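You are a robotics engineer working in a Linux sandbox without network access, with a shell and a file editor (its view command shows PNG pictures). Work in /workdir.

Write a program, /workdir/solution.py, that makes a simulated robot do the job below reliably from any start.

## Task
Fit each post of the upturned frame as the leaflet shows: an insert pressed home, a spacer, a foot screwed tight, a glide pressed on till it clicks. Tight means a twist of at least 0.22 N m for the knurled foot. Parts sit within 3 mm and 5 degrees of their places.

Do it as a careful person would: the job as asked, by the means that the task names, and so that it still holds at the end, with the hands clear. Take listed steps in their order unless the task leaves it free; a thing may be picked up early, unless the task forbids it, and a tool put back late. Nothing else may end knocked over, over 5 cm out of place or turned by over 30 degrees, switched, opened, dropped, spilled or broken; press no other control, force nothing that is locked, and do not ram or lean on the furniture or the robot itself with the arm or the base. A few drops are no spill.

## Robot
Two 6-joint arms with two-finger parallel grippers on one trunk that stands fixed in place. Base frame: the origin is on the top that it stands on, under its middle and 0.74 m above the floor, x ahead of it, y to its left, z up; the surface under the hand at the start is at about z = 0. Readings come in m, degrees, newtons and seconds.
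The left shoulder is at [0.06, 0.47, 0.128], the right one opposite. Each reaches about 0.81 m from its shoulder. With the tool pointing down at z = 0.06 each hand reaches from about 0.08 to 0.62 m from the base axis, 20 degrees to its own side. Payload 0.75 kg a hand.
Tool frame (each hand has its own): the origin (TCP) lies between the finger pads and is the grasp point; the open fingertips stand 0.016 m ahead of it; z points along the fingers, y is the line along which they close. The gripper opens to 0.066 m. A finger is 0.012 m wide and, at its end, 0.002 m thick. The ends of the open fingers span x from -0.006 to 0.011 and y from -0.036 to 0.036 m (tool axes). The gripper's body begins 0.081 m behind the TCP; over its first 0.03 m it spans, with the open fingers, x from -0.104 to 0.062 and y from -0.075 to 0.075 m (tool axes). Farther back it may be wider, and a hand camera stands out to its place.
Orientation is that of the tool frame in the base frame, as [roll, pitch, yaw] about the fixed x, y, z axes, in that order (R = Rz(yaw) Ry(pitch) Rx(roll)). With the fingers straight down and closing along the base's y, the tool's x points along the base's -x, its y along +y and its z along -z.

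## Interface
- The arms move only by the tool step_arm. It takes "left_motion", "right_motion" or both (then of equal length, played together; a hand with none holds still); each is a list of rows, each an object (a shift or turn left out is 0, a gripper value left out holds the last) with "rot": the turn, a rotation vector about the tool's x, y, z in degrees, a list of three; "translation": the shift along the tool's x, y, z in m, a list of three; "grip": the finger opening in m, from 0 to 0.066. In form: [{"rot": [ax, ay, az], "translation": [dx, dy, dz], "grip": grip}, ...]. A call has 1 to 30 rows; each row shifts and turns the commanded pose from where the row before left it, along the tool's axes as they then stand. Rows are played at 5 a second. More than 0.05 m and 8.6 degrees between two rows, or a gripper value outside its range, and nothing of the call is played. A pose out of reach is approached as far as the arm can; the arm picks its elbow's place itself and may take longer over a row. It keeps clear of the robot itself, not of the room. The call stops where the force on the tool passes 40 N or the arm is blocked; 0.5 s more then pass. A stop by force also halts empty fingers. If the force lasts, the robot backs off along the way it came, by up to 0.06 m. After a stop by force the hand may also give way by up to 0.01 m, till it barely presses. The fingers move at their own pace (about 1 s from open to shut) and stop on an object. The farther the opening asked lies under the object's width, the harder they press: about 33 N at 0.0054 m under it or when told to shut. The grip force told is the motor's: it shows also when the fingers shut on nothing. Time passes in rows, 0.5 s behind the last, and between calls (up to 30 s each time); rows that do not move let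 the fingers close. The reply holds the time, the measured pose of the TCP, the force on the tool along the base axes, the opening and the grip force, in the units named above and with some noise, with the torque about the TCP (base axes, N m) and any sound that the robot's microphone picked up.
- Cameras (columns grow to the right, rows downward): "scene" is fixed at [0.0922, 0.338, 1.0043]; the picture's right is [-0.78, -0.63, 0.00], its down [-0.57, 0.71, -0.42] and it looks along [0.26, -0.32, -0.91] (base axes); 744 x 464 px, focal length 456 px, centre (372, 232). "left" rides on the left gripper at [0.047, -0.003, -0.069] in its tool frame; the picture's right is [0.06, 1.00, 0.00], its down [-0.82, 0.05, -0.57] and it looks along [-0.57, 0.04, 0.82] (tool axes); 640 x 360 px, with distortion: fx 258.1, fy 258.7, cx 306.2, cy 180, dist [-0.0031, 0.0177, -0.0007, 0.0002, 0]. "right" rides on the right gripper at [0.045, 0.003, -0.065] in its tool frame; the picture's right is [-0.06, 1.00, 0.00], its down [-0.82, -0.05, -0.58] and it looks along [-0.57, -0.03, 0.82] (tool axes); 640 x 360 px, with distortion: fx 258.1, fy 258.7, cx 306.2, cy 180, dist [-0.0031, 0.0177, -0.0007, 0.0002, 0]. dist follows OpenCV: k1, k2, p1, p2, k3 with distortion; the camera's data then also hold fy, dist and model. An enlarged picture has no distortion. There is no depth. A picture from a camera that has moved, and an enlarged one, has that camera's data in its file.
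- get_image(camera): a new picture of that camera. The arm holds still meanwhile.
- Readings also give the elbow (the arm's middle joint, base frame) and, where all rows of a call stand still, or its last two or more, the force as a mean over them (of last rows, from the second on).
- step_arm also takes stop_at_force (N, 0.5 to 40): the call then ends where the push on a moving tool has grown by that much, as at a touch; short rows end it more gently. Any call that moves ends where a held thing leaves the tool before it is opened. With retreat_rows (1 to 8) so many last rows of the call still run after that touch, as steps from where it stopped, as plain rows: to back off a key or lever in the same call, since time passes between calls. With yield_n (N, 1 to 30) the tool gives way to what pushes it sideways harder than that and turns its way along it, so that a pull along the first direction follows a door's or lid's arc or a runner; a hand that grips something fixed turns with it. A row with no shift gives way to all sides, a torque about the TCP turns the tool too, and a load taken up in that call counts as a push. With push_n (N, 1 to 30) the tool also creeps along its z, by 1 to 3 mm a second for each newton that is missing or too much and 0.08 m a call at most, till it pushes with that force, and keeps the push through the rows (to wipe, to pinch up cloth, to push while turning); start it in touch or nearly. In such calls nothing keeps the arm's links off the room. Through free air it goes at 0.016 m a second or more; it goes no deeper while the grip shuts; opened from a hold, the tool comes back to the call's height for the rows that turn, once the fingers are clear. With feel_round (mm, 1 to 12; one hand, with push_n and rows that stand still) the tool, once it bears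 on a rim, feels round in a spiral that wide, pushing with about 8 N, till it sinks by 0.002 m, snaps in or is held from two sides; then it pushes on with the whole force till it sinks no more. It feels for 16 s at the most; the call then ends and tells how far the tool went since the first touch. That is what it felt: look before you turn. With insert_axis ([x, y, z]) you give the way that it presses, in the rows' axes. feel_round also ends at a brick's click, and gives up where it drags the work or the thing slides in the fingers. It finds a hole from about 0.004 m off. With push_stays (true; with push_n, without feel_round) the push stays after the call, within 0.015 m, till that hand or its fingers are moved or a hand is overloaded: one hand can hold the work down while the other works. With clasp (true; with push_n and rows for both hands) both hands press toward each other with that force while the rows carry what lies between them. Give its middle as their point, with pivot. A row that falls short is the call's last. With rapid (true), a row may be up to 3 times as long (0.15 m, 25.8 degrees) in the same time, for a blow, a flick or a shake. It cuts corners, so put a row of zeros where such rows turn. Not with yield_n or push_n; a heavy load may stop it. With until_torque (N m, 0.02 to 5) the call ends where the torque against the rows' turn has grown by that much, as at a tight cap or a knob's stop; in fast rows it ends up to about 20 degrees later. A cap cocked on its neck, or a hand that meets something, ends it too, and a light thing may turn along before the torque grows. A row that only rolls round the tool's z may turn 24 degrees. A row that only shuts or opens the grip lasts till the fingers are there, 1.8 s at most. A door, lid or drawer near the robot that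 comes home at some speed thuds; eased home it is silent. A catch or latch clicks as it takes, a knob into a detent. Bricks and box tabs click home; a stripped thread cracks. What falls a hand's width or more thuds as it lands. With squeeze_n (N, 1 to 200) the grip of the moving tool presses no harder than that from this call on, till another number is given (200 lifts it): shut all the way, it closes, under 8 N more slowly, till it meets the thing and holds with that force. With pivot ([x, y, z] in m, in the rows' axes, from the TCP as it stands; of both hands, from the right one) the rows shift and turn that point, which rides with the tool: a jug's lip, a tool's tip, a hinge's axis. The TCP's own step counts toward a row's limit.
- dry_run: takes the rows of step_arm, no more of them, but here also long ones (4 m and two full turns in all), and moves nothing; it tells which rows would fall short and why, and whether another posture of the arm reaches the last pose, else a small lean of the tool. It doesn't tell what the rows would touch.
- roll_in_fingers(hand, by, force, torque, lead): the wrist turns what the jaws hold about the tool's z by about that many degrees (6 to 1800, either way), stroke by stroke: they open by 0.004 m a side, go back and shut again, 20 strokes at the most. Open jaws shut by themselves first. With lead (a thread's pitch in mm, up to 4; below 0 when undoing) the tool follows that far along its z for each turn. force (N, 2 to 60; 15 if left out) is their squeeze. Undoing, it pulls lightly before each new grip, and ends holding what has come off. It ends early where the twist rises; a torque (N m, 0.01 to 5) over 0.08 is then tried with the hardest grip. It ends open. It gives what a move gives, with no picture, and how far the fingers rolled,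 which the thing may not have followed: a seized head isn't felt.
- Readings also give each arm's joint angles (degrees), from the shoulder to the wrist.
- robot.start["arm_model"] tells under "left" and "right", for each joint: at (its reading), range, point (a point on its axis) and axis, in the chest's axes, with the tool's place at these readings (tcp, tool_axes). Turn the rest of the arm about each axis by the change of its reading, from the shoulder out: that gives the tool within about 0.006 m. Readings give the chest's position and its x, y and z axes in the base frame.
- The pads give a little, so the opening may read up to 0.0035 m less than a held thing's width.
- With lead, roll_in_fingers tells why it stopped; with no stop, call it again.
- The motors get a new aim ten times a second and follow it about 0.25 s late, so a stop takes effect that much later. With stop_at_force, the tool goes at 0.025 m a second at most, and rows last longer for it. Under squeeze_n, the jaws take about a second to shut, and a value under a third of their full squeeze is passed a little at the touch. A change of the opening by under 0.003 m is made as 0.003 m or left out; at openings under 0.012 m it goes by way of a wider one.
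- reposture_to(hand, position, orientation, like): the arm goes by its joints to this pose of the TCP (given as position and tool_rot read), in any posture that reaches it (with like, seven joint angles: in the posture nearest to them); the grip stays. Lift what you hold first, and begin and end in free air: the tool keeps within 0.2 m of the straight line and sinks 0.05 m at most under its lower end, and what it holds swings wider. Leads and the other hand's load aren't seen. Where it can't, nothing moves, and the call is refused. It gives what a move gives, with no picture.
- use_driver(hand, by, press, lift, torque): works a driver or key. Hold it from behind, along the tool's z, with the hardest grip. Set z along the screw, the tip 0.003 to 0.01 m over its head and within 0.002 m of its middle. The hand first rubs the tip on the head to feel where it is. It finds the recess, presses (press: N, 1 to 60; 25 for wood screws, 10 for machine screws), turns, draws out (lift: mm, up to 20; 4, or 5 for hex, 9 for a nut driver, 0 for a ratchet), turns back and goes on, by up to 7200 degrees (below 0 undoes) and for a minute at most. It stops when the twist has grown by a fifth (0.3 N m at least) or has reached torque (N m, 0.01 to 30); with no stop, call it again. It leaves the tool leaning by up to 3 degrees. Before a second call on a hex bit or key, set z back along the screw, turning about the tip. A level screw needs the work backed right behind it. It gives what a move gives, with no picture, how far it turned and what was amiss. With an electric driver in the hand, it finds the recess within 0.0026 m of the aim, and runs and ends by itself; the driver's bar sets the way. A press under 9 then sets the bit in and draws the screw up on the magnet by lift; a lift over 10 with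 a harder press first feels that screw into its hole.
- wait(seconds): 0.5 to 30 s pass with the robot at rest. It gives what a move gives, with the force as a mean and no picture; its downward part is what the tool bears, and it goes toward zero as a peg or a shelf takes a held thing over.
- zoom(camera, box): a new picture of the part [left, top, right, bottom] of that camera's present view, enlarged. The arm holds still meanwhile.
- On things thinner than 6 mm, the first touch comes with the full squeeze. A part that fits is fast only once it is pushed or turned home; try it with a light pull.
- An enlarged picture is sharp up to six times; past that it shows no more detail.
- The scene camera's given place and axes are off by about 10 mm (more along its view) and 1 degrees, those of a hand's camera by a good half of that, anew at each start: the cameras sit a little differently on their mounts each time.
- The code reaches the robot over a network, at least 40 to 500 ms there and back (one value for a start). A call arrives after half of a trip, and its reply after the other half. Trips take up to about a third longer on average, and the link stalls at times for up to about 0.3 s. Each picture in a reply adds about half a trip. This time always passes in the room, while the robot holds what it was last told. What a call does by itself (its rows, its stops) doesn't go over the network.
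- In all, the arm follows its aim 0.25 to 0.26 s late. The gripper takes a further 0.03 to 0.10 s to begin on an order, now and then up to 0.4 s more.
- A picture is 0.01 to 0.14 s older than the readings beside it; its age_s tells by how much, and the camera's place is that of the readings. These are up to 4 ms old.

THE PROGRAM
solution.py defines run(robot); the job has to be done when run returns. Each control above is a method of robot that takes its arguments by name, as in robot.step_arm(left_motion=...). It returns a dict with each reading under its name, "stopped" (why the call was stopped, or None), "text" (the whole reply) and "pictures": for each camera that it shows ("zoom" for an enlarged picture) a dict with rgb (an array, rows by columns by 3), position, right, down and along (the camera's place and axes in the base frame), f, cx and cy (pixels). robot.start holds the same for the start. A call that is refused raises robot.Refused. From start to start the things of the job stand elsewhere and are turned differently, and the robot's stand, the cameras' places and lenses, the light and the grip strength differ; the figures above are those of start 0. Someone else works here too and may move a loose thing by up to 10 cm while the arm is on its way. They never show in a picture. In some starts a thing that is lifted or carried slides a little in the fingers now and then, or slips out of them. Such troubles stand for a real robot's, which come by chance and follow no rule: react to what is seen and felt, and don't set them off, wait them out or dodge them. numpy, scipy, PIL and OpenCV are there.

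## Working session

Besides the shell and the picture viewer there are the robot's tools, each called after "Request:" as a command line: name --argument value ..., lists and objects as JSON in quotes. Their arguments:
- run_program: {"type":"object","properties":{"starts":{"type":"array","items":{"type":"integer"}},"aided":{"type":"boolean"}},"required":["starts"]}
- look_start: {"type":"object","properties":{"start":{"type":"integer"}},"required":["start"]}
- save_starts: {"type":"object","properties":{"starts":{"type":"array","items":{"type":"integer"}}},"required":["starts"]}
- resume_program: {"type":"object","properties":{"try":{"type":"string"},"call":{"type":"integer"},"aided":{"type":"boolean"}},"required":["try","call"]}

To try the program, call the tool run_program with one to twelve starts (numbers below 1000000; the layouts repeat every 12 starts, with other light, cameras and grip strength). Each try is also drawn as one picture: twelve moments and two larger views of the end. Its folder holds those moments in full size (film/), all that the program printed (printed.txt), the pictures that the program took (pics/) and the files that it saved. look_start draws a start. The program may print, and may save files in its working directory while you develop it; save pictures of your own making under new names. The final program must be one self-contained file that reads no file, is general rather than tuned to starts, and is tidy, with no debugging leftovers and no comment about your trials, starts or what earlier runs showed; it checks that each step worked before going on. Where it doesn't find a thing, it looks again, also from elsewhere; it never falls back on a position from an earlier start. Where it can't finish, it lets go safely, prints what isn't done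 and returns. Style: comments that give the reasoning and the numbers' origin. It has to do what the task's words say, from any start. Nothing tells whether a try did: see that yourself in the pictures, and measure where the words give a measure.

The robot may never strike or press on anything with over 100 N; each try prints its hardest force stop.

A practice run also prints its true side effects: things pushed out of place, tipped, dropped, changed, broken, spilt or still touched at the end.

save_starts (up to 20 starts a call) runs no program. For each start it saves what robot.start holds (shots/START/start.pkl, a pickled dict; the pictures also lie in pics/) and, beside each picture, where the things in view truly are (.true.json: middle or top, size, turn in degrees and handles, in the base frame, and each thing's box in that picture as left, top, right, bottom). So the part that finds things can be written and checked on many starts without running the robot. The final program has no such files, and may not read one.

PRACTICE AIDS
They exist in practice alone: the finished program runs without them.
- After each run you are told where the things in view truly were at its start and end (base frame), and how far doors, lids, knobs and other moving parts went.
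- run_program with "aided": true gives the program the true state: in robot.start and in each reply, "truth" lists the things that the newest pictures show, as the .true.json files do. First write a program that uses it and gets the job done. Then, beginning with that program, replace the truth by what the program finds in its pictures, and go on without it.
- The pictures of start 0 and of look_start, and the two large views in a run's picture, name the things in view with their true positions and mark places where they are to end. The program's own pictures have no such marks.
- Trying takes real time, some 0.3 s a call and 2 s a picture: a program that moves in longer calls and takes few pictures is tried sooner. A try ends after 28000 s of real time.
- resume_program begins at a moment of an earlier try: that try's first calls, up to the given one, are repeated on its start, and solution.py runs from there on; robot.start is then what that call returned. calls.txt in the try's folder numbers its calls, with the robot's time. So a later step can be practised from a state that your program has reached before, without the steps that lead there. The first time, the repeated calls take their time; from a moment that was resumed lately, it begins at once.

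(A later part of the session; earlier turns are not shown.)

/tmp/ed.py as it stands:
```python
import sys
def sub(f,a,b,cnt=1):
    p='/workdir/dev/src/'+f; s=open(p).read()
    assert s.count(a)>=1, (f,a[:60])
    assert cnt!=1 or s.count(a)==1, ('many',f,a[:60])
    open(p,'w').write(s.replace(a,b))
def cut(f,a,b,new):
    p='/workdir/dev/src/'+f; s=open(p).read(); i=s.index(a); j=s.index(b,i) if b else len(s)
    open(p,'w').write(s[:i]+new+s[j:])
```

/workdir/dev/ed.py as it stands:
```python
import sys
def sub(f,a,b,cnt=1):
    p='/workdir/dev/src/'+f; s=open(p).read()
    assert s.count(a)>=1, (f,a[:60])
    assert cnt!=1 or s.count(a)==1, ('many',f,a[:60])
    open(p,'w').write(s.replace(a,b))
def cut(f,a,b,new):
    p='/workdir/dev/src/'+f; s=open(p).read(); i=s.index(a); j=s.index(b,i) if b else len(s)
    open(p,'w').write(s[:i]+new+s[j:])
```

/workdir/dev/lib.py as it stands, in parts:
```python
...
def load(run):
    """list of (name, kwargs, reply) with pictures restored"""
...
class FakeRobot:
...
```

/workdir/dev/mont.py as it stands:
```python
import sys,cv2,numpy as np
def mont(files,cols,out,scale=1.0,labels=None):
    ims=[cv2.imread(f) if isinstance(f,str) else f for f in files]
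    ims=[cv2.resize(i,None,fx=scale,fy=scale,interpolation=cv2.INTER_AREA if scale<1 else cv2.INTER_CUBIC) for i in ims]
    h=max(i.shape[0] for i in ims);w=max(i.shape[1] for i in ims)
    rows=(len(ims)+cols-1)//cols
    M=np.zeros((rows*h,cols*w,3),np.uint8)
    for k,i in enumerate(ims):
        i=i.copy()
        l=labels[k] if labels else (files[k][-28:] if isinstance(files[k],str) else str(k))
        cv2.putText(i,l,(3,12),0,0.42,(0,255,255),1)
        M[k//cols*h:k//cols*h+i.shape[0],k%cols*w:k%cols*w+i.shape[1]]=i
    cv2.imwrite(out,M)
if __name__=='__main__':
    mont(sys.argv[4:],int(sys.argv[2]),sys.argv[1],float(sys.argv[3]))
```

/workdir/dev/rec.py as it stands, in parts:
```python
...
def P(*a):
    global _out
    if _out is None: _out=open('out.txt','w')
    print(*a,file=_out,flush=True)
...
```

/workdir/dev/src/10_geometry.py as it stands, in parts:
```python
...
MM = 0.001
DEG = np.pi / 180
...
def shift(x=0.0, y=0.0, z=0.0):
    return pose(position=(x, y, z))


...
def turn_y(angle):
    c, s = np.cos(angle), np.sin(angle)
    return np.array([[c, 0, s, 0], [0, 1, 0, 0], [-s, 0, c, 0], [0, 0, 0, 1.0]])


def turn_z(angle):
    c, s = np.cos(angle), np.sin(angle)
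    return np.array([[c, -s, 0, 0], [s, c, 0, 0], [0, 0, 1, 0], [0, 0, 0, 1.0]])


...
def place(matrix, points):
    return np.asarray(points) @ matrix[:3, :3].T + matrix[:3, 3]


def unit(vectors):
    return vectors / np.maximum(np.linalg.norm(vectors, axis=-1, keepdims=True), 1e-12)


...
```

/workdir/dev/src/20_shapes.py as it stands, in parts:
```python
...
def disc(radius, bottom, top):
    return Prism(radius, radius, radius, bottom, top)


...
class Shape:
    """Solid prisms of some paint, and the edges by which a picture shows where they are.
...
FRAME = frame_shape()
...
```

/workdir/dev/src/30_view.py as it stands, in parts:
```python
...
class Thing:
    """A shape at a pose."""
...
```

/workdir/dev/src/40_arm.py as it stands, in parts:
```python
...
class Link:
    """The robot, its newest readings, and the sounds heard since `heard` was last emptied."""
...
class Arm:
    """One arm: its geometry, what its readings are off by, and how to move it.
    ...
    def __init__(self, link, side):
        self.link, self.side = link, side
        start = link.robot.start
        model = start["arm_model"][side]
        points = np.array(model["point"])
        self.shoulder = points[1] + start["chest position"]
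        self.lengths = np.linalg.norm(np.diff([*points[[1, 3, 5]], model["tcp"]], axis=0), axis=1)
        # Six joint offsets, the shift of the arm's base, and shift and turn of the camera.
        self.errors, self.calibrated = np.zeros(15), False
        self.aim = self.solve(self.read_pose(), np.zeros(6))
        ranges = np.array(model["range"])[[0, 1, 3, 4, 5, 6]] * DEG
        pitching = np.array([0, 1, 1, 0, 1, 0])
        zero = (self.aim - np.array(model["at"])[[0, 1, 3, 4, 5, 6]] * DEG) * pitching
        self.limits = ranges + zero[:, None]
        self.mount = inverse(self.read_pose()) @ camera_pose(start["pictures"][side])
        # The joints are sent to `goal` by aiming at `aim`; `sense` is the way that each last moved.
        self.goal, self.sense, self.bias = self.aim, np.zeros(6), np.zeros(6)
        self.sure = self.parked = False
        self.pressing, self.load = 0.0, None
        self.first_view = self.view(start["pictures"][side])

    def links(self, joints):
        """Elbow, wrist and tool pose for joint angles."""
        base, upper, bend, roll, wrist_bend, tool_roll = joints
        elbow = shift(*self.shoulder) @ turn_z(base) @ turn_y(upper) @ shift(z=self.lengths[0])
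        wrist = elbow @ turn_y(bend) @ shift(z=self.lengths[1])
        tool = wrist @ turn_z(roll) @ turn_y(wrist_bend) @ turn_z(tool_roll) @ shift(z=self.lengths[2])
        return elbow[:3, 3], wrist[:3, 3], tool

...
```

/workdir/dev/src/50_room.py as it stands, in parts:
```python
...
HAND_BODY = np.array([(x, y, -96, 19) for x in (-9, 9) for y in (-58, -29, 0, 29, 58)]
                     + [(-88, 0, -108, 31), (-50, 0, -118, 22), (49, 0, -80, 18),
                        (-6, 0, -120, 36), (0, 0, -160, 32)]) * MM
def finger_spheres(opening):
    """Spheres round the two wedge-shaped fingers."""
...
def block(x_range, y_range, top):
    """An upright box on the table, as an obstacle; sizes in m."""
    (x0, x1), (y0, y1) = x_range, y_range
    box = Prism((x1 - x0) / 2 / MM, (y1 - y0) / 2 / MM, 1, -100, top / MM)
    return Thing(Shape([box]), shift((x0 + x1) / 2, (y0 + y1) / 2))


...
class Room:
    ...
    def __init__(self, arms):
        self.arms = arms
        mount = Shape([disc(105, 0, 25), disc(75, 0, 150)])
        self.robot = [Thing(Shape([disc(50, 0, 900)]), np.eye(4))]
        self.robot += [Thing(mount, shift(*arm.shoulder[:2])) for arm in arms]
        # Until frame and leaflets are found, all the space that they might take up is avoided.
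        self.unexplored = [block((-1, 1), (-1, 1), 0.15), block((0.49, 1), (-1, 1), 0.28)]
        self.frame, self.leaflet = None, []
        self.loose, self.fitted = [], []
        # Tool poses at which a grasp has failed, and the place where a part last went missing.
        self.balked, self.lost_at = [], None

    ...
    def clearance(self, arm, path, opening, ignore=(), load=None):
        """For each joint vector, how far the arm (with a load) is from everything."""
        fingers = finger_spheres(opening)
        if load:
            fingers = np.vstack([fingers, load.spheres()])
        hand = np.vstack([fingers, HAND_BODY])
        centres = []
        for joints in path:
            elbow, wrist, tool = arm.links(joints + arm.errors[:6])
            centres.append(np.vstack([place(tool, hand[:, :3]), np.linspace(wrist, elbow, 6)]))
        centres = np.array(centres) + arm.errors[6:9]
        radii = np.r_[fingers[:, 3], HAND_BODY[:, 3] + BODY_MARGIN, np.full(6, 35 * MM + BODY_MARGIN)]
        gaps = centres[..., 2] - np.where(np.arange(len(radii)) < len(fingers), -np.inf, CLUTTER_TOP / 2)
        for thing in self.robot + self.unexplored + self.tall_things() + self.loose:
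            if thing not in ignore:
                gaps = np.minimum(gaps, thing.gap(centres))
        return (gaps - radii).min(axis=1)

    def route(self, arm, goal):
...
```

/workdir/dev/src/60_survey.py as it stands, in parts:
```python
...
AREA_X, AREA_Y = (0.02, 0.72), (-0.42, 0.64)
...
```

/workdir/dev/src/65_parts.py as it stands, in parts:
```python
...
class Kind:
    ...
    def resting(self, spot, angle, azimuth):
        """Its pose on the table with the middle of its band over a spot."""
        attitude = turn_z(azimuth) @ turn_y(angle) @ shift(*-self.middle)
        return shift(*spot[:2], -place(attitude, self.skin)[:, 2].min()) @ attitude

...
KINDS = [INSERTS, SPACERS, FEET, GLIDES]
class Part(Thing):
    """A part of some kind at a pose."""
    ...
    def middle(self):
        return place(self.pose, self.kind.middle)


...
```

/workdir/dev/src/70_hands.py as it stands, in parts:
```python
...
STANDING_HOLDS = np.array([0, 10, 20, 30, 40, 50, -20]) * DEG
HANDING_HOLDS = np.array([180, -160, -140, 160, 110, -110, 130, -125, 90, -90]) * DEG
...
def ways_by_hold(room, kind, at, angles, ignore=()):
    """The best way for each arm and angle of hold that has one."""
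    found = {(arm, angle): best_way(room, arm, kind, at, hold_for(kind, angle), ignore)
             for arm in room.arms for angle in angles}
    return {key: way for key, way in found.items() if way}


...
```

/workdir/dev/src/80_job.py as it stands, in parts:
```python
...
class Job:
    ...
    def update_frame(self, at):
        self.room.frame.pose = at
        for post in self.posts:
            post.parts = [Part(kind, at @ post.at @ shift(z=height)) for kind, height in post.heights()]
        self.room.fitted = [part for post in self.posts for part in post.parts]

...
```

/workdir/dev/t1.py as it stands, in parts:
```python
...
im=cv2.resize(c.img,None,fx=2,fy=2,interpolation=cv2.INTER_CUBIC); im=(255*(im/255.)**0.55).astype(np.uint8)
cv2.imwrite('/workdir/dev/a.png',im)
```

```bash
cd /workdir/dev; cat > /tmp/d3.py <<'EOF'
import pickle,numpy as np
F,y,Q=pickle.load(open('/tmp/F.pkl','rb'))
import matplotlib; matplotlib.use('Agg'); import matplotlib.pyplot as plt
f,ax=plt.subplots(1,3,figsize=(15,5))
for a,(i,j) in zip(ax,[(0,1),(3,4),(6,7)]):
    a.scatter(F[y==0,i],F[y==0,j],s=4,c='g'); a.scatter(F[y==1,i],F[y==1,j],s=10,c='r')
ax[0].set_xlim(0,200);ax[1].set_xlim(0,200);ax[2].set_xlim(0,200)
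plt.savefig('/workdir/dev/a.png',dpi=80)
EOF
python /tmp/d3.py 2>&1 | tail -3; python - <<'EOF'
import pickle,numpy as np
F,y,Q=pickle.load(open('/tmp/F.pkl','rb'))
np.set_printoptions(precision=0,linewidth=200,threshold=100000,suppress=True)
G=F[y==1]; print(G[np.argsort(G[:,0])].round().astype(int))
EOF
```

```text
    import matplotlib; matplotlib.use('Agg'); import matplotlib.pyplot as plt
    ^^^^^^^^^^^^^^^^^
ModuleNotFoundError: No module named 'matplotlib'
[[  29   26   10   10  178   10  285  150   92  -29  144    0   65  167]
 [  31   27   10   10  181   10  469  181   69  -33  144    0   67  163]
 [  47   27   10   25  189   10  471  189   70  -37  143    0   68  151]
 [  50   33   -7    2  242    0  424  303   59  -43  137  -30  104  130]
 [  50   36  -17   32  192  -11  303  223  147  -22  134  -24  107  152]
 [  54   42   -8   -4  235    9  469  235 -151  -47  138   35  108 -135]
 [  56   33  -11    2  305   14  429  226 -124  -60  138   20   96  103]
 [  65   24   10   42  194   10  407  188   11  -37  142    0   67  142]
 [  65    7    5   44  184    5  295  200   71  -37  142    0   67   82]
 [  68   21   10   48  191   10  415  183    7  -33  142    0   66  142]
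 [  68    0    5   66  149    5  483  209    4  -25  148  -35   60  104]
 [  68    2    9   50  182    9  452  164   -2  -41  144   10   65  -67]
 [  69   19   10   53  186   10  521  176   56  -30  142    0   65 -141]
 [  72    2    9   62  171    9  534  171   70  -27  141    0   63  -81]
 [  74    0   -5   60  185    0  450  197   37  -36  142    0   67  129]
 [  74    4    9   57  182    9  513  185  -57  -33  141   11   65  -93]
 [  74    0   -5   63  176    0  502  187   65  -31  142    0   65  127]
 [  77   59   10   65  205   10  339  163   45  -11  134   -7   74  163]
 [  78    1    4   70  166    4  539  166  -68  -23  141    0   62  -92]
 [  79    1    0   69  171    0  391  183   -1  -26  141    0   63  115]
 [  79    6    0   61  185    0  491  203   38  -32  140    0   64   99]
 [  81    0    5   81  121    5  244  168  -61  -16  147  -28   46   97]
 [  82    0   12   74   90   12  520   90  -36  -20  152   -2   39    9]
 [  82    0   -7   76  192    5  520  192 -123  -27  137   13   74   34]
 [  82    0   10   82  136   10  431  127   -5  -13  143    0   46 -140]
 [  83   14   12   74  170   12  378  175  -22  -17  137   -2   76   -4]
 [  84    0    9   80  198   14  480  132  -36  -31  152   23   41  -64]
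 [  86    1    0   77  171    0  517  171  -42  -24  140    0   62  117]
 [  87   21   10   85  158   10  524  158   67   -5  140  -14   58  153]
 [  87    0   10   87  142   10  444  131    0  -14  143    0   49 -134]
 [  88    0    5   75  185   14  370  132   46  -30  156  -41   37   84]
 [  88    0   12   88  125   12  526  141   48  -23  146    0   52   29]
 [  89    0  -12   87  110  -12  277  128  -85  -13  137   14   71 -145]
 [  89    0    0   88  140    0  394  132   24  -18  143    0   50  115]
 [  89    0    0   89  126    0  441  123   15   -9  142  -12   52  119]
 [  89    0    5   89  126    5  515  109  -14  -15  144  -14   45   93]
 [  89    0    9   89  140    9  260  161   51  -18  142    0   50  -67]
 [  89    0    0   89  126    0  405   80    6  -18  147   28   43   91]
 [  90    0    9   90  132    9  488  136  -28  -23  147   12   43  -65]
 [  90    0    4   87  156   10  321  157   47  -22  144    0   51 -129]
 [  90    0    4   90  130    4  288  145   49  -15  143    0   46 -105]
 [  90    0    4   90  134    4  231  146   86  -15  142   12   50 -122]
 [  91   38   10   88  174   10  253  132  -62   -5  138  -18   63  158]
 [  91   55   10   75  210   10  508  210   62  -16  136  -12   73  151]
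 [  92    0   10   91  142   10  546  142  -80  -14  143    0   49 -132]
 [  92    0  -12   91  115  -12  561  115  -94   -2  135   30   82 -156]
 [  92   16   12   85  171   12  203  160   94  -15  135   -3   76   -7]
 [  92    0    9   92  114    9  563  114 -119  -12  147   43   47 -124]
 [  93    0    5   93  130    5  541  115  -53  -20  147    0   48   37]
 [  93    0    9   93  121    9  566  121  -92  -13  144    0   46  -53]
 [  93    0    0   93  133    0  287  193   81   -8  140  -29   60  141]
 [  93    0    4   93  131    4  473  119  -13  -17  145  -28   46  -81]
 [  93   39   10   90  177   10  557  133   46   -6  137   18   64 -159]
 [  94    0    4   94  126    4  568  126   83   -8  141   12   52 -120]
 [  94    0    5   86  192   14  373  179  -19  -28  152  -21   38   55]
 [  95    0    5   93  109    5  302  109   74   -4  144  -38   53  128]
 [  96   51  -18   12  325   11  398  309   23  -78  124  -20  102  -85]
 [  96    0    5   91  180   14  559  180  111  -23  154  -45   36   91]
 [  96    0   10   95  143   10  500  131  -24  -13  142    0   49  132]
 [  96   99   10    5  358   12  379  313  -28  -84  124    4   85  168]
 [  97    0    4   95  109    4  245  109   57    7  139   34   66 -151]
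 [  97    0   12   96  115   12  561  130   77  -20  146    0   48   35]
 [  98   37   10   91  185   10  460  135    6  -11  139  -20   63  156]
 [  98    0    9   98  116    9  526  116  -52  -17  149   29   37  -83]
 [  99    0  -11   98  117  -11  321  222   61   -9  134  -21   75  146]
 [  99   48   10   97  182   10  358  128  -45   -3  136   17   66 -157]
 [ 100    0    9  100  122    9  226  123  117   -5  140  -20   55  -42]
 [ 101    0    5  101   80   -7  262  132  -61  -12  141   13   59   25]
 [ 102    0    4  101  113    4  235  107  -92   -2  141   25   50 -125]
 [ 104    0    0  103  105    5  495  164    8    0  143  -47   58  141]
 [ 104    0    0  101  101    0  254   34  -37    5  144  -53   61  158]
 [ 104   65   10  108   76  -12  399  180    5    6  133   21   71 -161]
 [ 105   71   -8   25  259   12  305  338   -7  -84  131   40  103  -95]
 [ 105    0    4  101   96    4  568   83   38   10  142   51   62 -157]
 [ 106   93   10   -2  348    9  402  270 -121  -86  124   13   91  142]
 [ 106    0    9  106  123    9  420  122   -4   -2  138  -19   57  -42]
 [ 107    0    5  107  126    5  481  111  -10  -13  143    0   46   44]
 [ 107    0    0  106  135    0  568  135  115   -4  137  -27   68  157]
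 [ 107    0    0  107  116    0  291  116  -50   -4  140  -11   50  132]
 [ 108    0  -11  107  111  -11  355  112  -18    2  131  -24   80  154]
 [ 109    0    5  102   88    5  245  159  -47   -1  152  -68   43  135]
 [ 109    0  -12  107  107  -12  503  129    4    9  130   27   84 -158]
 [ 110    0   10  105   91   10  397  107   23   -2  141  -12   22 -157]
 [ 110   58   -7    4  279   12  320  354   -2  -81  127  -30   98   86]
 [ 112    0    0  110  108    0  566  108  124    6  137  -28   59  145]
 [ 113   52   -7    0  350    9  415  257   94  -80  124  -19   95   72]
 [ 114    0    4  113  112    4  517  162  -45    4  137   27   59 -146]
 [ 116    6    0  114  102    0  559   88  139   14  136  -41   69  156]
 [ 117   75   10  108   56  -12  438   14  -14   18  133   31   72 -163]
 [ 117    6   14  110  176   14  368  119  -22  -17  151  -22   29   50]
 [ 129   35   12   -1  341    9  362  236  -31  -84  127  -27   88   61]
 [ 135   27   12  -18  389   11  397  327    2  -84  127   -1   72    1]
 [ 202  306   10  365  113  -12   26  115   77   47   67   33  102 -141]
 [ 252  128   14  276  175   14   27  111 -100   16  124  123   29 -148]
 [ 287  306   14  430  108    5   46   68  -73   48   72  -57   65  114]]
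```

```bash
cd /workdir/dev; cat > /tmp/d3.py <<'EOF'
exec(open('/workdir/dev/lib.py').read())
F,y,Q=pickle.load(open('/tmp/F.pkl','rb'))
L=load('016_start3'); link=Link(FakeRobot(L)); arms=[Arm(link,'left'),Arm(link,'right')]
hand=np.vstack([finger_spheres(.066),HAND_BODY]); nf=len(finger_spheres(.066))
# hand spheres in the turret frame, and in the base frame
A=[];B=[];U=[]
for s,q in Q:
    a=arms[s=='right']; e,w,T=a.links(q); c=np.vstack([place(T,hand[:,:3]),np.linspace(w,e,6)[:1]])
    B.append(c-a.shoulder); A.append(place(turn_z(-q[0]),c-a.shoulder)); U.append(place(turn_y(-q[1]),A[-1]))
A=np.array(A);B=np.array(B);U=np.array(U); r=np.r_[hand[:,3],.03]
keep=F[:,6]>60
def score(g):
    g=g[keep]; yy=y[keep]; thr=np.sort(g[yy==1])
    return [(round(t*1e3),int((g[yy==0]<t).sum())) for t in (thr[-1],thr[-3],thr[-10],thr[len(thr)//2])]
print('sphere at shoulder',score((np.linalg.norm(B,axis=2)-r).min(1)))
for nm,sel in [('body',slice(nf,None)),('all',slice(None))]:
  for dz in (-.06,-.03,0,.03):
    print(nm,dz,score((np.linalg.norm(B-[0,0,dz],axis=2)-r)[:,sel].min(1)))
print('bend',score(-F[:,10]/1e3))
im=np.full((600,900,3),255,np.uint8)
for f,l in sorted(zip(F.tolist(),y),key=lambda t:t[1]):
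    cv2.circle(im,(int(f[0]*4),int((170-f[10])*8)),3 if l else 2,(0,0,255) if l else (0,160,0),-1)
cv2.imwrite('/workdir/dev/a.png',im)
EOF
python /tmp/d3.py
```

```text
sphere at shoulder [(138, 1171), (131, 1033), (116, 721), (93, 284)]
body -0.06 [(210, 1957), (198, 1749), (147, 649), (115, 124)]
body -0.03 [(182, 1746), (168, 1480), (130, 600), (99, 115)]
body 0 [(155, 1468), (138, 1061), (122, 699), (94, 186)]
body 0.03 [(132, 1105), (125, 965), (115, 739), (94, 328)]
all -0.06 [(198, 1968), (185, 1739), (118, 336), (106, 111)]
all -0.03 [(168, 1638), (158, 1440), (114, 507), (97, 197)]
all 0 [(138, 1171), (131, 1033), (116, 721), (93, 284)]
all 0.03 [(132, 1147), (121, 942), (113, 790), (93, 402)]
bend [(-124, 1750), (-124, 1709), (-131, 1120), (-141, 272)]
```

View /workdir/dev/a.png

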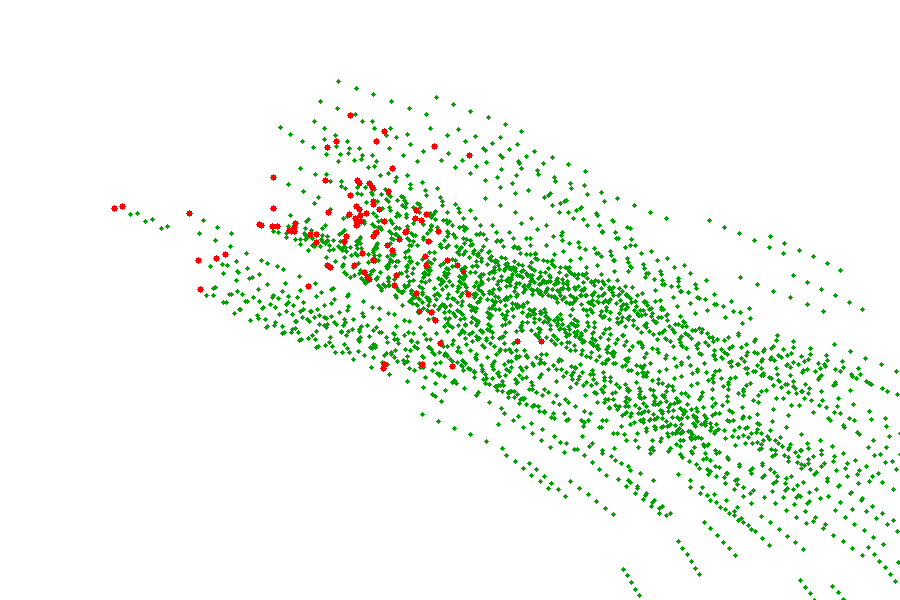

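```bash
cd /workdir/dev; cat > /tmp/d4.py <<'EOF'
exec(open('/tmp/d3.py').read().split("def score")[0])
from scipy.optimize import differential_evolution
def box(P,c,h):
    d=np.abs(P-c)-h; return np.linalg.norm(np.maximum(d,0),axis=-1)+np.minimum(d.max(-1),0)
near=keep&(np.linalg.norm(B,axis=2).min(1)<.21)
sub_=np.r_[np.arange(12,nf,1)[::1],np.arange(nf,len(r))]
A_,B_,U_,yy,rr=A[near][:,sub_],B[near][:,sub_],U[near][:,sub_],y[near],r[sub_]
sg=np.array([1 if s=='left' else -1 for s,q in Q])[near]
print(len(yy),yy.sum())
def gaps(p):
    g1=(box(B_,np.array([p[0],0,-.2]),np.array([p[1],p[2],.2+p[3]]))-rr).min(1)-p[4]
    g2=(box(A_,np.array([p[5],0,-.2]),np.array([p[6],p[7],.2+p[8]]))-rr).min(1)-p[9]
    g3=(box(U_,np.array([p[10],0,.15]),np.array([p[11],p[12],.15]))-rr).min(1)-p[13]
    return np.array([g1,g2,g3])
def loss(p):
    g=gaps(p).min(0)*1e3
    return (np.log1p(np.maximum(g[yy==1],0)).sum()*4+np.log1p(np.maximum(-g[yy==0],0)).sum())
bounds=[(-.1,.05),(0,.2),(0,.15),(-.12,.03),(0,.08),(-.05,.05),(0,.1),(0,.1),(-.06,.06),(0,.1),(-.06,.03),(0,.05),(0,.08),(0,.06)]
res=differential_evolution(loss,bounds,maxiter=60,popsize=6,seed=1,tol=0,polish=False)
print(res.fun,(res.x*1e3).round()); g=gaps(res.x)*1e3
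print(np.sort(g.min(0)[yy==1]).round()); print(np.sort(g.min(0)[yy==0])[:150].round()); print(np.bincount(g.argmin(0)[yy==1]))
EOF
time python /tmp/d4.py
```

```text
2244 92
278.53599653008564 [ 49.  40.  83. -76.   1.  -4.  87.  32. -60.  30. -28.  42.  38.  22.]
[-23. -16. -14. -14. -12. -12. -11. -11. -11. -11. -10. -10. -10. -10. -10.  -9.  -9.  -8.  -7.  -7.  -7.  -7.  -7.  -7.  -7.  -7.  -7.  -6.  -6.  -6.  -6.  -5.  -5.
  -5.  -5.  -5.  -5.  -4.  -4.  -4.  -3.  -3.  -3.  -3.  -3.  -3.  -2.  -2.  -2.  -2.  -2.  -2.  -2.  -2.  -1.  -1.  -1.  -1.  -1.  -1.  -1.  -1.  -1.  -1.  -0.  -0.
   0.   0.   1.   1.   1.   1.   1.   1.   1.   2.   3.   4.   4.   5.   5.   5.   5.   9.  47.  48.  58.  60.  62.  65.  82.  99.]
[-17. -12. -10. -10.  -8.  -8.  -8.  -7.  -7.  -7.  -7.  -6.  -6.  -5.  -5.  -4.  -4.  -4.  -4.  -4.  -3.  -3.  -3.  -3.  -3.  -3.  -3.  -3.  -2.  -2.  -2.  -2.  -2.
  -2.  -1.  -1.  -1.  -1.  -1.  -1.  -0.  -0.  -0.  -0.  -0.  -0.  -0.  -0.  -0.  -0.   0.   0.   0.   0.   0.   1.   1.   1.   1.   1.   1.   1.   1.   1.   1.   1.
   1.   2.   2.   2.   2.   2.   2.   2.   2.   2.   2.   2.   2.   3.   3.   3.   3.   3.   3.   3.   3.   4.   4.   4.   4.   4.   4.   4.   4.   4.   4.   4.   5.
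   5.   5.   5.   5.   5.   5.   5.   5.   5.   5.   5.   5.   5.   5.   6.   6.   6.   6.   6.   6.   6.   6.   6.   6.   6.   6.   6.   6.   6.   6.   7.   7.   7.
   7.   7.   7.   7.   7.   7.   7.   7.   7.   7.   7.   7.   7.   7.   7.   7.   7.   7.]
[ 0 78 14]
real	2m3.473s
user	1m50.407s
sys	0m13.227s
```

```bash
cd /workdir/dev; cat > /tmp/d5.py <<'EOF'
exec(open('/tmp/d3.py').read().split("def score")[0])
q=np.array([q for s,q in Q])/DEG
print('lean',np.sort(q[y==1,1])[:14].round(),np.sort(q[y==0,1])[:40].round())
ok=keep&(q[:,1]>-70)
def cyl(P,R,H):
    side=np.linalg.norm(P[...,:2],axis=-1)-R; end=P[...,2]+.128-H
    return np.hypot(np.maximum(side,0),np.maximum(end,0))+np.minimum(np.maximum(side,end),0)
du=F[:,0]/1e3
out=[]
for R in (.09,.1,.105,.11,.115):
  for H in (.06,.08,.09,.1,.11,.13):
    for R2,H2 in ((.06,.15),(.07,.17),(.075,.15),(.08,.17)):
      for D in (.05,.06,.07):
        g=np.minimum(np.minimum((cyl(B,R,H)-r).min(1),(cyl(B,R2,H2)-r).min(1)),du-D)
        fn=((g>0)&(y==1)&ok).sum(); fp=((g<0)&(y==0)&ok).sum(); out.append((fn*8+fp,fn,fp,R,H,R2,H2,D))
for o in sorted(out)[:12]: print(o)
print(F[~keep][:,[6,7]][np.argsort(F[~keep][:,6])][:12].round(), y[~keep][np.argsort(F[~keep][:,6])][:30])
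EOF
python /tmp/d5.py; ls /workdir/shots /workdir/shots/3 /workdir/shots/3/pics
```

```text
lean [-86. -84. -84. -84. -84. -81. -80. -78. -60. -47. -43. -41. -37. -37.] [-78. -77. -77. -77. -76. -74. -74. -72. -71. -70. -70. -70. -69. -67. -67. -65. -64. -64. -63. -63. -63. -62. -62. -61. -61. -60. -59. -57. -56. -55. -55. -54. -54.
 -53. -53. -52. -52. -52. -52. -51.]
(np.int64(183), np.int64(7), np.int64(127), 0.115, 0.09, 0.06, 0.15, 0.06)
(np.int64(186), np.int64(9), np.int64(114), 0.115, 0.09, 0.06, 0.15, 0.05)
(np.int64(187), np.int64(14), np.int64(75), 0.115, 0.08, 0.06, 0.15, 0.06)
(np.int64(189), np.int64(16), np.int64(61), 0.115, 0.08, 0.06, 0.15, 0.05)
(np.int64(201), np.int64(3), np.int64(177), 0.115, 0.1, 0.06, 0.15, 0.06)
(np.int64(201), np.int64(11), np.int64(113), 0.11, 0.1, 0.06, 0.15, 0.06)
(np.int64(204), np.int64(13), np.int64(100), 0.11, 0.1, 0.06, 0.15, 0.05)
(np.int64(205), np.int64(5), np.int64(165), 0.115, 0.1, 0.06, 0.15, 0.05)
(np.int64(210), np.int64(13), np.int64(106), 0.115, 0.08, 0.06, 0.15, 0.07)
(np.int64(213), np.int64(7), np.int64(157), 0.115, 0.09, 0.06, 0.15, 0.07)
(np.int64(216), np.int64(8), np.int64(152), 0.115, 0.09, 0.075, 0.15, 0.05)
(np.int64(219), np.int64(7), np.int64(163), 0.115, 0.09, 0.075, 0.15, 0.06)
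[[ 17. 162.]
 [ 20. 148.]
 [ 23. 125.]
 [ 26. 138.]
 [ 26. 139.]
 [ 26. 127.]
 [ 26. 115.]
 [ 27. 111.]
 [ 35. 161.]
 [ 37. 147.]
 [ 39. 123.]
 [ 41. 138.]] [0 0 0 0 0 0 1 1 0 0 0 0 0 0 0 0 0 0 0 0 0 0 0 0 0 0 0 0 0 0]
/workdir/shots:
0
1
10
11
2
3
4
5
6
7
8
9

/workdir/shots/3:
pics
start.pkl

/workdir/shots/3/pics:
000_left.json
000_left.png
000_left.true.json
000_right.json
000_right.png
000_right.true.json
000_scene.json
000_scene.png
000_scene.true.json
```

```bash
cd /workdir/dev; cat > /tmp/e.py <<'EOF'
from ed import *
sub('50_room.py','''        mount = Shape([disc(105, 0, 25), disc(75, 0, 150)])
''','''        # The robot refuses poses that bring a hand within these bounds of an arm's base.
        mount = Shape([disc(110, 0, 90), disc(60, 0, 150)])
''')
sub('50_room.py','''        centres = []
        for joints in path:
            elbow, wrist, tool = arm.links(joints + arm.errors[:6])
            centres.append(np.vstack([place(tool, hand[:, :3]), np.linspace(wrist, elbow, 6)]))
        centres = np.array(centres) + arm.errors[6:9]
''','''        centres, off_upper_arm = [], []
        for joints in path:
            elbow, wrist, tool = arm.links(joints + arm.errors[:6])
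            centres.append(np.vstack([place(tool, hand[:, :3]), np.linspace(wrist, elbow, 6)]))
            upper, reach = unit(elbow - arm.shoulder), centres[-1][:len(hand)] - arm.shoulder
            aside = reach - np.outer(np.maximum(reach @ upper, 0), upper)
            off_upper_arm.append((np.linalg.norm(aside, axis=1) - hand[:, 3]).min() - 55 * MM)
        centres = np.array(centres) + arm.errors[6:9]
''')
sub('50_room.py','''        return (gaps - radii).min(axis=1)
''','''        return np.minimum((gaps - radii).min(axis=1), off_upper_arm)
''')
sub('40_arm.py','''        self.limits = ranges + zero[:, None]
''','''        self.limits = ranges + zero[:, None]
        # Leaning back any farther, the upper arm meets the base.
        self.limits[1, 0] = -75 * DEG
''')
EOF
cp ed.py /tmp/ed.py; (cd /tmp; python e.py); python - <<'EOF'
import json,glob,numpy as np,pickle
for s in range(12):
    T={}
    for f in glob.glob(f'/workdir/shots/{s}/pics/*.true.json'):
        d=json.load(open(f)); d=d if isinstance(d,list) else d.get('things',d)
        for t in d: T[t['name'],tuple(t['centre'])]=t
    fr=[t for t in T.values() if 'frame' in t['name']][0]
    ds=sorted((round(1e3*min(np.hypot(t['centre'][0]-.06,t['centre'][1]-y) for y in(.47,-.47))),t['name'].split()[-1]) for t in T.values())
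    print(s,len(T),fr['centre'],fr['yaw'],ds[:3],ds[-2:])
for r in ['004_start4','004_start16']:
    L=[]
    d=pickle.load(open(f'/workdir/runs/{r}/log.pkl','rb'))
    x=d[0] if isinstance(d,list) else d
    try:
        print([(t['name'].split()[-1],t['centre'],t['yaw']) for t in x['truth']][:5])
    except Exception as e: print(type(d),type(x),e, list(x)[:10] if hasattr(x,'__iter__') else '')
EOF
```

```text
0 16 [0.345, 0.129, 0.06] -89.0 [(209, 'insert'), (234, 'insert'), (268, 'spacer')] [(557, 'glide'), (627, 'foot')]
1 16 [0.231, 0.169, 0.06] 52.0 [(187, 'insert'), (282, 'insert'), (324, 'insert')] [(560, 'glide'), (576, 'foot')]
2 16 [0.411, 0.098, 0.06] 87.0 [(224, 'insert'), (248, 'spacer'), (275, 'spacer')] [(539, 'foot'), (653, 'foot')]
3 16 [0.232, 0.18, 0.06] 166.0 [(135, 'spacer'), (183, 'insert'), (273, 'spacer')] [(568, 'foot'), (582, 'glide')]
4 16 [0.312, 0.229, 0.06] -89.0 [(174, 'spacer'), (184, 'insert'), (189, 'insert')] [(584, 'foot'), (634, 'glide')]
5 16 [0.332, 0.12, 0.06] -90.0 [(166, 'spacer'), (230, 'insert'), (241, 'insert')] [(592, 'glide'), (596, 'glide')]
6 16 [0.323, 0.223, 0.06] -90.0 [(179, 'spacer'), (215, 'insert'), (324, 'foot')] [(579, 'glide'), (595, 'spacer')]
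7 16 [0.335, 0.115, 0.06] -90.0 [(144, 'insert'), (185, 'insert'), (228, 'insert')] [(552, 'glide'), (630, 'glide')]
8 16 [0.342, 0.123, 0.06] -89.0 [(135, 'spacer'), (163, 'insert'), (246, 'spacer')] [(584, 'spacer'), (622, 'glide')]
9 16 [0.335, 0.165, 0.06] -90.0 [(140, 'spacer'), (211, 'insert'), (211, 'insert')] [(532, 'spacer'), (535, 'glide')]
10 16 [0.335, 0.165, 0.06] -90.0 [(195, 'insert'), (247, 'insert'), (321, 'spacer')] [(555, 'glide'), (634, 'glide')]
11 16 [0.241, 0.079, 0.06] -82.0 [(137, 'spacer'), (174, 'spacer'), (278, 'insert')] [(587, 'glide'), (588, 'foot')]
<class 'list'> <class 'tuple'> tuple indices must be integers or slices, not str ['start', {}, {'stopped': None, 'text': 'time: 0.0\nleft_position: [0.3788, 0.4302, 0.2934]\nleft_tool_rot: [179.9, -1.1, 180.0]\nleft_ft_force: [0.3, 0.2, 0.4]\nleft_torque: [0.01, 0.0, 0.0]\nleft_grip_width: 0.066\nleft_finger_force: 0.1\nleft_joint angles: [7.1, -5.3, 0.0, 83.6, 0.0, 102.8, 7.0]\nleft_elbow: [0.0908, 0.4658, 0.4321]\nright_position: [0.3946, -0.4689, 0.2018]\nright_tool_rot: [-179.9, -1.2, -179.5]\nright_ft_force: [0.6, -0.1, -0.1]\nright_torque: [0.01, 0.01, 0.05]\nright_grip_width: 0.066\nright_finger_force: 0.0\nright_joint angles: [0.2, -3.7, 0.0, 99.3, -0.1, 85.6, -0.3]\nright_elbow: [0.1001, -0.4702, 0.4308]\nchest position: [-0.0001, -0.0002, 0.1283]\nchest axes: [[1.0, 0.0, 0.0], [0.0, 1.0, 0.0], [0.0, 0.0, 1.0]]', 'time': 0.0, 'left_position': [0.3788, 0.4302, 0.2934], 'left_tool_rot': [179.9, -1.1, 180.0], 'left_ft_force': [0.3, 0.2, 0.4], 'left_torque': [0.01, 0.0, 0.0], 'left_grip_width': 0.066, 'left_finger_force': 0.1, 'left_joint angles': [7.1, -5.3, 0.0, 83.6, 0.0, 102.8, 7.0], 'left_elbow': [0.0908, 0.4658, 0.4321], 'right_position': [0.3946, -0.4689, 0.2018], 'right_tool_rot':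 [-179.9, -1.2, -179.5], 'right_ft_force': [0.6, -0.1, -0.1], 'right_torque': [0.01, 0.01, 0.05], 'right_grip_width': 0.066, 'right_finger_force': 0.0, 'right_joint angles': [0.2, -3.7, 0.0, 99.3, -0.1, 85.6, -0.3], 'right_elbow': [0.1001, -0.4702, 0.4308], 'chest position': [-0.0001, -0.0002, 0.1283], 'chest axes': [[1.0, 0.0, 0.0], [0.0, 1.0, 0.0], [0.0, 0.0, 1.0]], 'truth': [{'name': 'upturned stool frame', 'centre': [0.312, 0.229, 0.06], 'size': [0.288, 0.188, 0.12], 'yaw': -89.0, 'tilt': 0, 'foot_top_z': [0.0, 0.12]}, {'name': 'brass spacer', 'centre': [0.554, 0.518, 0.006], 'size': [0.026, 0.026, 0.012], 'yaw': -83.0, 'tilt': 0, 'foot_top_z': [0.0, 0.012]}, {'name': 'brass spacer', 'centre': [0.435, 0.508, 0.006], 'size': [0.026, 0.026, 0.012], 'yaw': 111.0, 'tilt': 0, 'foot_top_z': [0.0, 0.012]}, {'name': 'brass spacer', 'centre': [0.327, 0.439, 0.006], 'size': [0.026, 0.026, 0.012], 'yaw': -56.0, 'tilt': 0, 'foot_top_z': [0.0, 0.012]}, {'name': 'brass spacer', 'centre': [0.234, 0.477, 0.006], 'size': [0.026, 0.026, 0.012], 'yaw': 116.0, 'tilt': 0, 'foot_top_z': [0.0, 0.012]}, {'name': 'push-in insert', 'centre': [0.457, 0.56, 0.015], 'size': [0.038, 0.038, 0.029], 'yaw': 176.0, 'tilt': 0, 'foot_top_z': [0.0, 0.029]}, {'name': 'knurled foot', 'centre': [0.466, 0.15, 0.02], 'size': [0.042, 0.042, 0.04], 'yaw': 10.0, 'tilt': 0, 'foot_top_z': [0.0, 0.04]}, {'name': 'rubber glide', 'centre': [0.137, -0.076, 0.006], 'size': [0.039, 0.039, 0.012], 'yaw': 177.0, 'tilt': 0, 'foot_top_z': [0.0, 0.012]}, {'name': 'push-in insert', 'centre': [0.476, 0.391, 0.015], 'size': [0.038, 0.038, 0.029], 'yaw': 142.0, 'tilt': 0, 'foot_top_z': [0.0, 0.029]}, {'name': 'knurled foot', 'centre': [0.218, 0.026, 0.02], 'size': [0.042, 0.042, 0.04], 'yaw': -7.0, 'tilt': 0, 'foot_top_z': [0.0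, 0.04]}, {'name': 'rubber glide', 'centre': [0.539, -0.054, 0.006], 'size': [0.039, 0.039, 0.012], 'yaw': -140.0, 'tilt': 0, 'foot_top_z': [0.0, 0.012]}, {'name': 'push-in insert', 'centre': [0.171, 0.323, 0.015], 'size': [0.038, 0.038, 0.029], 'yaw': -35.0, 'tilt': 0, 'foot_top_z': [0.0, 0.029]}, {'name': 'knurled foot', 'centre': [0.138, 0.219, 0.02], 'size': [0.042, 0.042, 0.04], 'yaw': 114.0, 'tilt': 0, 'foot_top_z': [0.0, 0.04]}, {'name': 'rubber glide', 'centre': [0.464, 0.286, 0.006], 'size': [0.039, 0.039, 0.012], 'yaw': 43.0, 'tilt': 0, 'foot_top_z': [0.0, 0.012]}, {'name': 'push-in insert', 'centre': [0.243, 0.424, 0.015], 'size': [0.038, 0.038, 0.029], 'yaw': -175.0, 'tilt': 0, 'foot_top_z': [0.0, 0.029]}, {'name': 'knurled foot', 'centre': [0.441, 0.027, 0.02], 'size': [0.042, 0.042, 0.04], 'yaw': 150.0, 'tilt': 0, 'foot_top_z': [0.0, 0.04]}], 'arm_model': {'left': {'at': [7.11, -5.33, 0.0, 83.63, 0.02, 102.82, 7.04], 'range': [[-175.0, 175.0], [-104.0, 70.0], [0.0, 0.0], [2.0, 178.0], [-175.0, 175.0], [-105.0, 126.0], [-175.0, 175.0]], 'point': [[0.06, 0.47, -0.048], [0.06, 0.47, 0.0], [0.06, 0.47, 0.0], [0.0912, 0.4661, 0.3043], [0.2855, 0.4419, 0.3448], [0.3827, 0.4298, 0.3651], [0.3807, 0.43, 0.2604]], 'axis': [[0.0, 0.0, -1.0], [0.1237, 0.9923, 0.0], [0.0, 0.0, 0.0], [0.1237, 0.9923, 0.0], [-0.9717, 0.1212, -0.2028], [0.1238, 0.9923, -0.0003], [0.0194, -0.0021, 0.9998]], 'slides': [False, False, False, False, False, False, False], 'tcp': [0.3789, 0.4302, 0.1654], 'tool_axes': [[-0.9998, 0.0004, 0.0186], [0.0004, 1.0, 0.0021], [-0.0186, 0.0021, -0.9998]]}, 'right': {'at': [0.24, -3.66, 0.0, 99.34, -0.06, 85.57, -0.29], 'range': [[-175.0, 175.0], [-104.0, 70.0], [0.0, 0.0], [2.0, 178.0], [-175.0, 175.0], [-105.0, 126.0], [-175.0, 175.0]], 'point': [[0.06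, -0.47, -0.048], [0.06, -0.47, 0.0], [0.06, -0.47, 0.0], [0.1003, -0.4698, 0.3032], [0.2993, -0.469, 0.2834], [0.3988, -0.4686, 0.2735], [0.3965, -0.4687, 0.1688]], 'axis': [[0.0, 0.0, 1.0], [-0.0042, 1.0, 0.0], [0.0, 0.0, 0.0], [-0.0042, 1.0, 0.0], [0.9951, 0.0042, -0.099], [-0.0043, 1.0, -0.001], [-0.0217, -0.0011, -0.9998]], 'slides': [False, False, False, False, False, False, False], 'tcp': [0.3945, -0.4688, 0.0738], 'tool_axes': [[-0.9997, -0.0086, 0.0209], [-0.0086, 1.0, -0.0009], [-0.0209, -0.0011, -0.9998]]}}}]
<class 'list'> <class 'tuple'> tuple indices must be integers or slices, not str ['start', {}, {'stopped': None, 'text': 'time: 0.0\nleft_position: [0.3634, 0.4709, 0.2684]\nleft_tool_rot: [-180.0, -1.1, 180.0]\nleft_ft_force: [0.0, -0.1, -0.1]\nleft_torque: [-0.01, -0.02, -0.01]\nleft_grip_width: 0.0659\nleft_finger_force: 0.0\nleft_joint angles: [-0.2, -9.5, 0.0, 92.9, 0.0, 97.7, -0.2]\nleft_elbow: [0.0689, 0.4699, 0.434]\nright_position: [0.3944, -0.4688, 0.2017]\nright_tool_rot: [-179.9, -1.2, -179.5]\nright_ft_force: [-0.2, 0.8, 1.2]\nright_torque: [0.04, -0.03, -0.03]\nright_grip_width: 0.0659\nright_finger_force: 0.1\nright_joint angles: [0.2, -3.7, 0.0, 99.3, -0.1, 85.6, -0.3]\nright_elbow: [0.1, -0.47, 0.4309]\nchest position: [0.0001, 0.0, 0.1281]\nchest axes: [[1.0, 0.0, 0.0], [0.0, 1.0, 0.0], [0.0, 0.0, 1.0]]', 'time': 0.0, 'left_position': [0.3634, 0.4709, 0.2684], 'left_tool_rot': [-180.0, -1.1, 180.0], 'left_ft_force': [0.0, -0.1, -0.1], 'left_torque': [-0.01, -0.02, -0.01], 'left_grip_width': 0.0659, 'left_finger_force': 0.0, 'left_joint angles': [-0.2, -9.5, 0.0, 92.9, 0.0, 97.7, -0.2], 'left_elbow': [0.0689, 0.4699, 0.434], 'right_position': [0.3944, -0.4688, 0.2017], 'right_tool_rot': [-179.9, -1.2, -179.5], 'right_ft_force': [-0.2, 0.8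, 1.2], 'right_torque': [0.04, -0.03, -0.03], 'right_grip_width': 0.0659, 'right_finger_force': 0.1, 'right_joint angles': [0.2, -3.7, 0.0, 99.3, -0.1, 85.6, -0.3], 'right_elbow': [0.1, -0.47, 0.4309], 'chest position': [0.0001, 0.0, 0.1281], 'chest axes': [[1.0, 0.0, 0.0], [0.0, 1.0, 0.0], [0.0, 0.0, 1.0]], 'truth': [{'name': 'upturned stool frame', 'centre': [0.312, 0.229, 0.06], 'size': [0.288, 0.188, 0.12], 'yaw': -89.0, 'tilt': 0, 'foot_top_z': [0.0, 0.12]}, {'name': 'brass spacer', 'centre': [0.554, 0.518, 0.006], 'size': [0.026, 0.026, 0.012], 'yaw': -83.0, 'tilt': 0, 'foot_top_z': [0.0, 0.012]}, {'name': 'brass spacer', 'centre': [0.435, 0.508, 0.006], 'size': [0.026, 0.026, 0.012], 'yaw': 111.0, 'tilt': 0, 'foot_top_z': [0.0, 0.012]}, {'name': 'brass spacer', 'centre': [0.327, 0.439, 0.006], 'size': [0.026, 0.026, 0.012], 'yaw': -56.0, 'tilt': 0, 'foot_top_z': [0.0, 0.012]}, {'name': 'brass spacer', 'centre': [0.234, 0.477, 0.006], 'size': [0.026, 0.026, 0.012], 'yaw': 116.0, 'tilt': 0, 'foot_top_z': [0.0, 0.012]}, {'name': 'push-in insert', 'centre': [0.457, 0.56, 0.015], 'size': [0.038, 0.038, 0.029], 'yaw': 176.0, 'tilt': 0, 'foot_top_z': [0.0, 0.029]}, {'name': 'knurled foot', 'centre': [0.466, 0.15, 0.02], 'size': [0.042, 0.042, 0.04], 'yaw': 10.0, 'tilt': 0, 'foot_top_z': [0.0, 0.04]}, {'name': 'rubber glide', 'centre': [0.137, -0.076, 0.006], 'size': [0.039, 0.039, 0.012], 'yaw': 177.0, 'tilt': 0, 'foot_top_z': [0.0, 0.012]}, {'name': 'push-in insert', 'centre': [0.476, 0.391, 0.015], 'size': [0.038, 0.038, 0.029], 'yaw': 142.0, 'tilt': 0, 'foot_top_z': [0.0, 0.029]}, {'name': 'knurled foot', 'centre': [0.218, 0.026, 0.02], 'size': [0.042, 0.042, 0.04], 'yaw': -7.0, 'tilt': 0, 'foot_top_z': [0.0, 0.04]}, {'name': 'rubber glide', 'centre': [0.539, -0.054,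 0.006], 'size': [0.039, 0.039, 0.012], 'yaw': -140.0, 'tilt': 0, 'foot_top_z': [0.0, 0.012]}, {'name': 'push-in insert', 'centre': [0.171, 0.323, 0.015], 'size': [0.038, 0.038, 0.029], 'yaw': -35.0, 'tilt': 0, 'foot_top_z': [0.0, 0.029]}, {'name': 'knurled foot', 'centre': [0.138, 0.219, 0.02], 'size': [0.042, 0.042, 0.04], 'yaw': 114.0, 'tilt': 0, 'foot_top_z': [0.0, 0.04]}, {'name': 'rubber glide', 'centre': [0.464, 0.286, 0.006], 'size': [0.039, 0.039, 0.012], 'yaw': 43.0, 'tilt': 0, 'foot_top_z': [0.0, 0.012]}, {'name': 'push-in insert', 'centre': [0.243, 0.424, 0.015], 'size': [0.038, 0.038, 0.029], 'yaw': -175.0, 'tilt': 0, 'foot_top_z': [0.0, 0.029]}, {'name': 'knurled foot', 'centre': [0.441, 0.027, 0.02], 'size': [0.042, 0.042, 0.04], 'yaw': 150.0, 'tilt': 0, 'foot_top_z': [0.0, 0.04]}], 'arm_model': {'left': {'at': [-0.17, -9.51, 0.0, 92.92, 0.0, 97.69, -0.2], 'range': [[-175.0, 175.0], [-104.0, 70.0], [0.0, 0.0], [2.0, 178.0], [-175.0, 175.0], [-105.0, 126.0], [-175.0, 175.0]], 'point': [[0.06, 0.47, -0.048], [0.06, 0.47, 0.0], [0.06, 0.47, 0.0], [0.0692, 0.47, 0.3058], [0.2678, 0.4706, 0.3287], [0.3672, 0.4709, 0.3402], [0.3652, 0.4709, 0.2354]], 'axis': [[0.0, 0.0, -1.0], [-0.0031, 1.0, 0.0], [0.0, 0.0, 0.0], [-0.0031, 1.0, 0.0], [-0.9934, -0.003, -0.1147], [-0.003, 1.0, -0.0001], [0.0193, 0.0001, 0.9998]], 'slides': [False, False, False, False, False, False, False], 'tcp': [0.3634, 0.4709, 0.1405], 'tool_axes': [[-0.9998, -0.0003, 0.0185], [-0.0003, 1.0, -0.0001], [-0.0185, -0.0001, -0.9998]]}, 'right': {'at': [0.25, -3.67, 0.0, 99.34, -0.06, 85.56, -0.29], 'range': [[-175.0, 175.0], [-104.0, 70.0], [0.0, 0.0], [2.0, 178.0], [-175.0, 175.0], [-105.0, 126.0], [-175.0, 175.0]], 'point': [[0.06, -0.47, -0.048], [0.06, -0.47, 0.0], [0.06, -0.47, 0.0], [0.1002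, -0.4698, 0.3032], [0.2993, -0.469, 0.2834], [0.3988, -0.4685, 0.2736], [0.3965, -0.4687, 0.1688]], 'axis': [[0.0, 0.0, 1.0], [-0.0043, 1.0, 0.0], [0.0, 0.0, 0.0], [-0.0043, 1.0, 0.0], [0.9951, 0.0043, -0.0989], [-0.0044, 1.0, -0.0011], [-0.0216, -0.0011, -0.9998]], 'slides': [False, False, False, False, False, False, False], 'tcp': [0.3945, -0.4688, 0.0739], 'tool_axes': [[-0.9997, -0.0087, 0.0208], [-0.0087, 1.0, -0.001], [-0.0208, -0.0011, -0.9998]]}}}]
```

```bash
cd /workdir/dev; cat >> lib.py <<'EOF'
def truth_job(s):
    """offline Job from the saved truth of a start (no arm errors)"""
    st=pickle.load(open(f'/workdir/shots/{s}/start.pkl','rb'))
    class R: start=st; n=0
    job=Job(R); room=job.room; T={}
    for f in glob.glob(f'/workdir/shots/{s}/pics/*.true.json'):
        d=json.load(open(f)); d=d if isinstance(d,list) else d.get('things',d)
        for t in d: T[t['name'].split()[-1],tuple(t['centre'])]=t
    KN={k.name:k for k in KINDS}
    for (nm,c),t in T.items():
        if nm=='frame': room.frame=Thing(FRAME,shift(*c[:2])@turn_z(t['yaw']*DEG))
        elif nm in KN: room.loose.append(Part(KN[nm],shift(z=.004*(c[2]>.022))@KN[nm].resting(np.array(c),t.get('tilt',0)*DEG,t['yaw']*DEG)))
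    front={0:.60,1:.52,2:.66,3:.52}.get(s,.56)
    room.unexplored=[block((0,1),(-1,AREA_Y[0]),0.07)]
    job.update_frame(room.frame.pose); return job
EOF
cat > /tmp/r1.py <<'EOF'
exec(open('/workdir/dev/lib.py').read())
for s in range(12):
    job=truth_job(s); room=job.room; out=[]
    for kind in KINDS:
        for p in [p for p in room.loose if p.kind is kind]:
            w=ways_by_hold(room,kind,p.pose,STANDING_HOLDS,[p]) or ways_by_hold(room,kind,p.pose,HANDING_HOLDS,[p])
            b=min(w.items(),key=lambda x:x[1].cost,default=None)
            if b is None or b[1].cost>14: out.append((kind.name,(p.middle[:2]*1e3).round().tolist(),len(w),b and (b[0][0].side[0],round(b[0][1]/DEG),round(b[1].cost))))
        room.loose=[p for p in room.loose if p.kind is not kind]
        for post in job.posts: post.kinds.append(kind)
        job.update_frame(room.frame.pose)
    print(s,out)
EOF
time python /tmp/r1.py
```

```text
0 []
1 []
2 []
3 [('spacer', [136.0, 358.0], 0, None)]
4 [('insert', [243.0, 424.0], 4, ('l', 20, 15))]
5 []
6 []
7 [('spacer', [284.0, 300.0], 4, ('l', -20, 17)), ('glide', [484.0, 4.0], 3, ('l', 30, 27))]
8 [('spacer', [243.0, 305.0], 3, ('l', -20, 19)), ('spacer', [205.0, 254.0], 3, ('l', -20, 18)), ('spacer', [192.0, 441.0], 3, ('l', -20, 19)), ('glide', [481.0, 12.0], 0, None)]
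9 [('spacer', [180.0, 397.0], 4, ('l', -20, 16))]
10 []
11 [('spacer', [141.0, 360.0], 3, ('l', -20, 19))]
real	0m31.212s
user	0m31.321s
sys	0m0.044s
```

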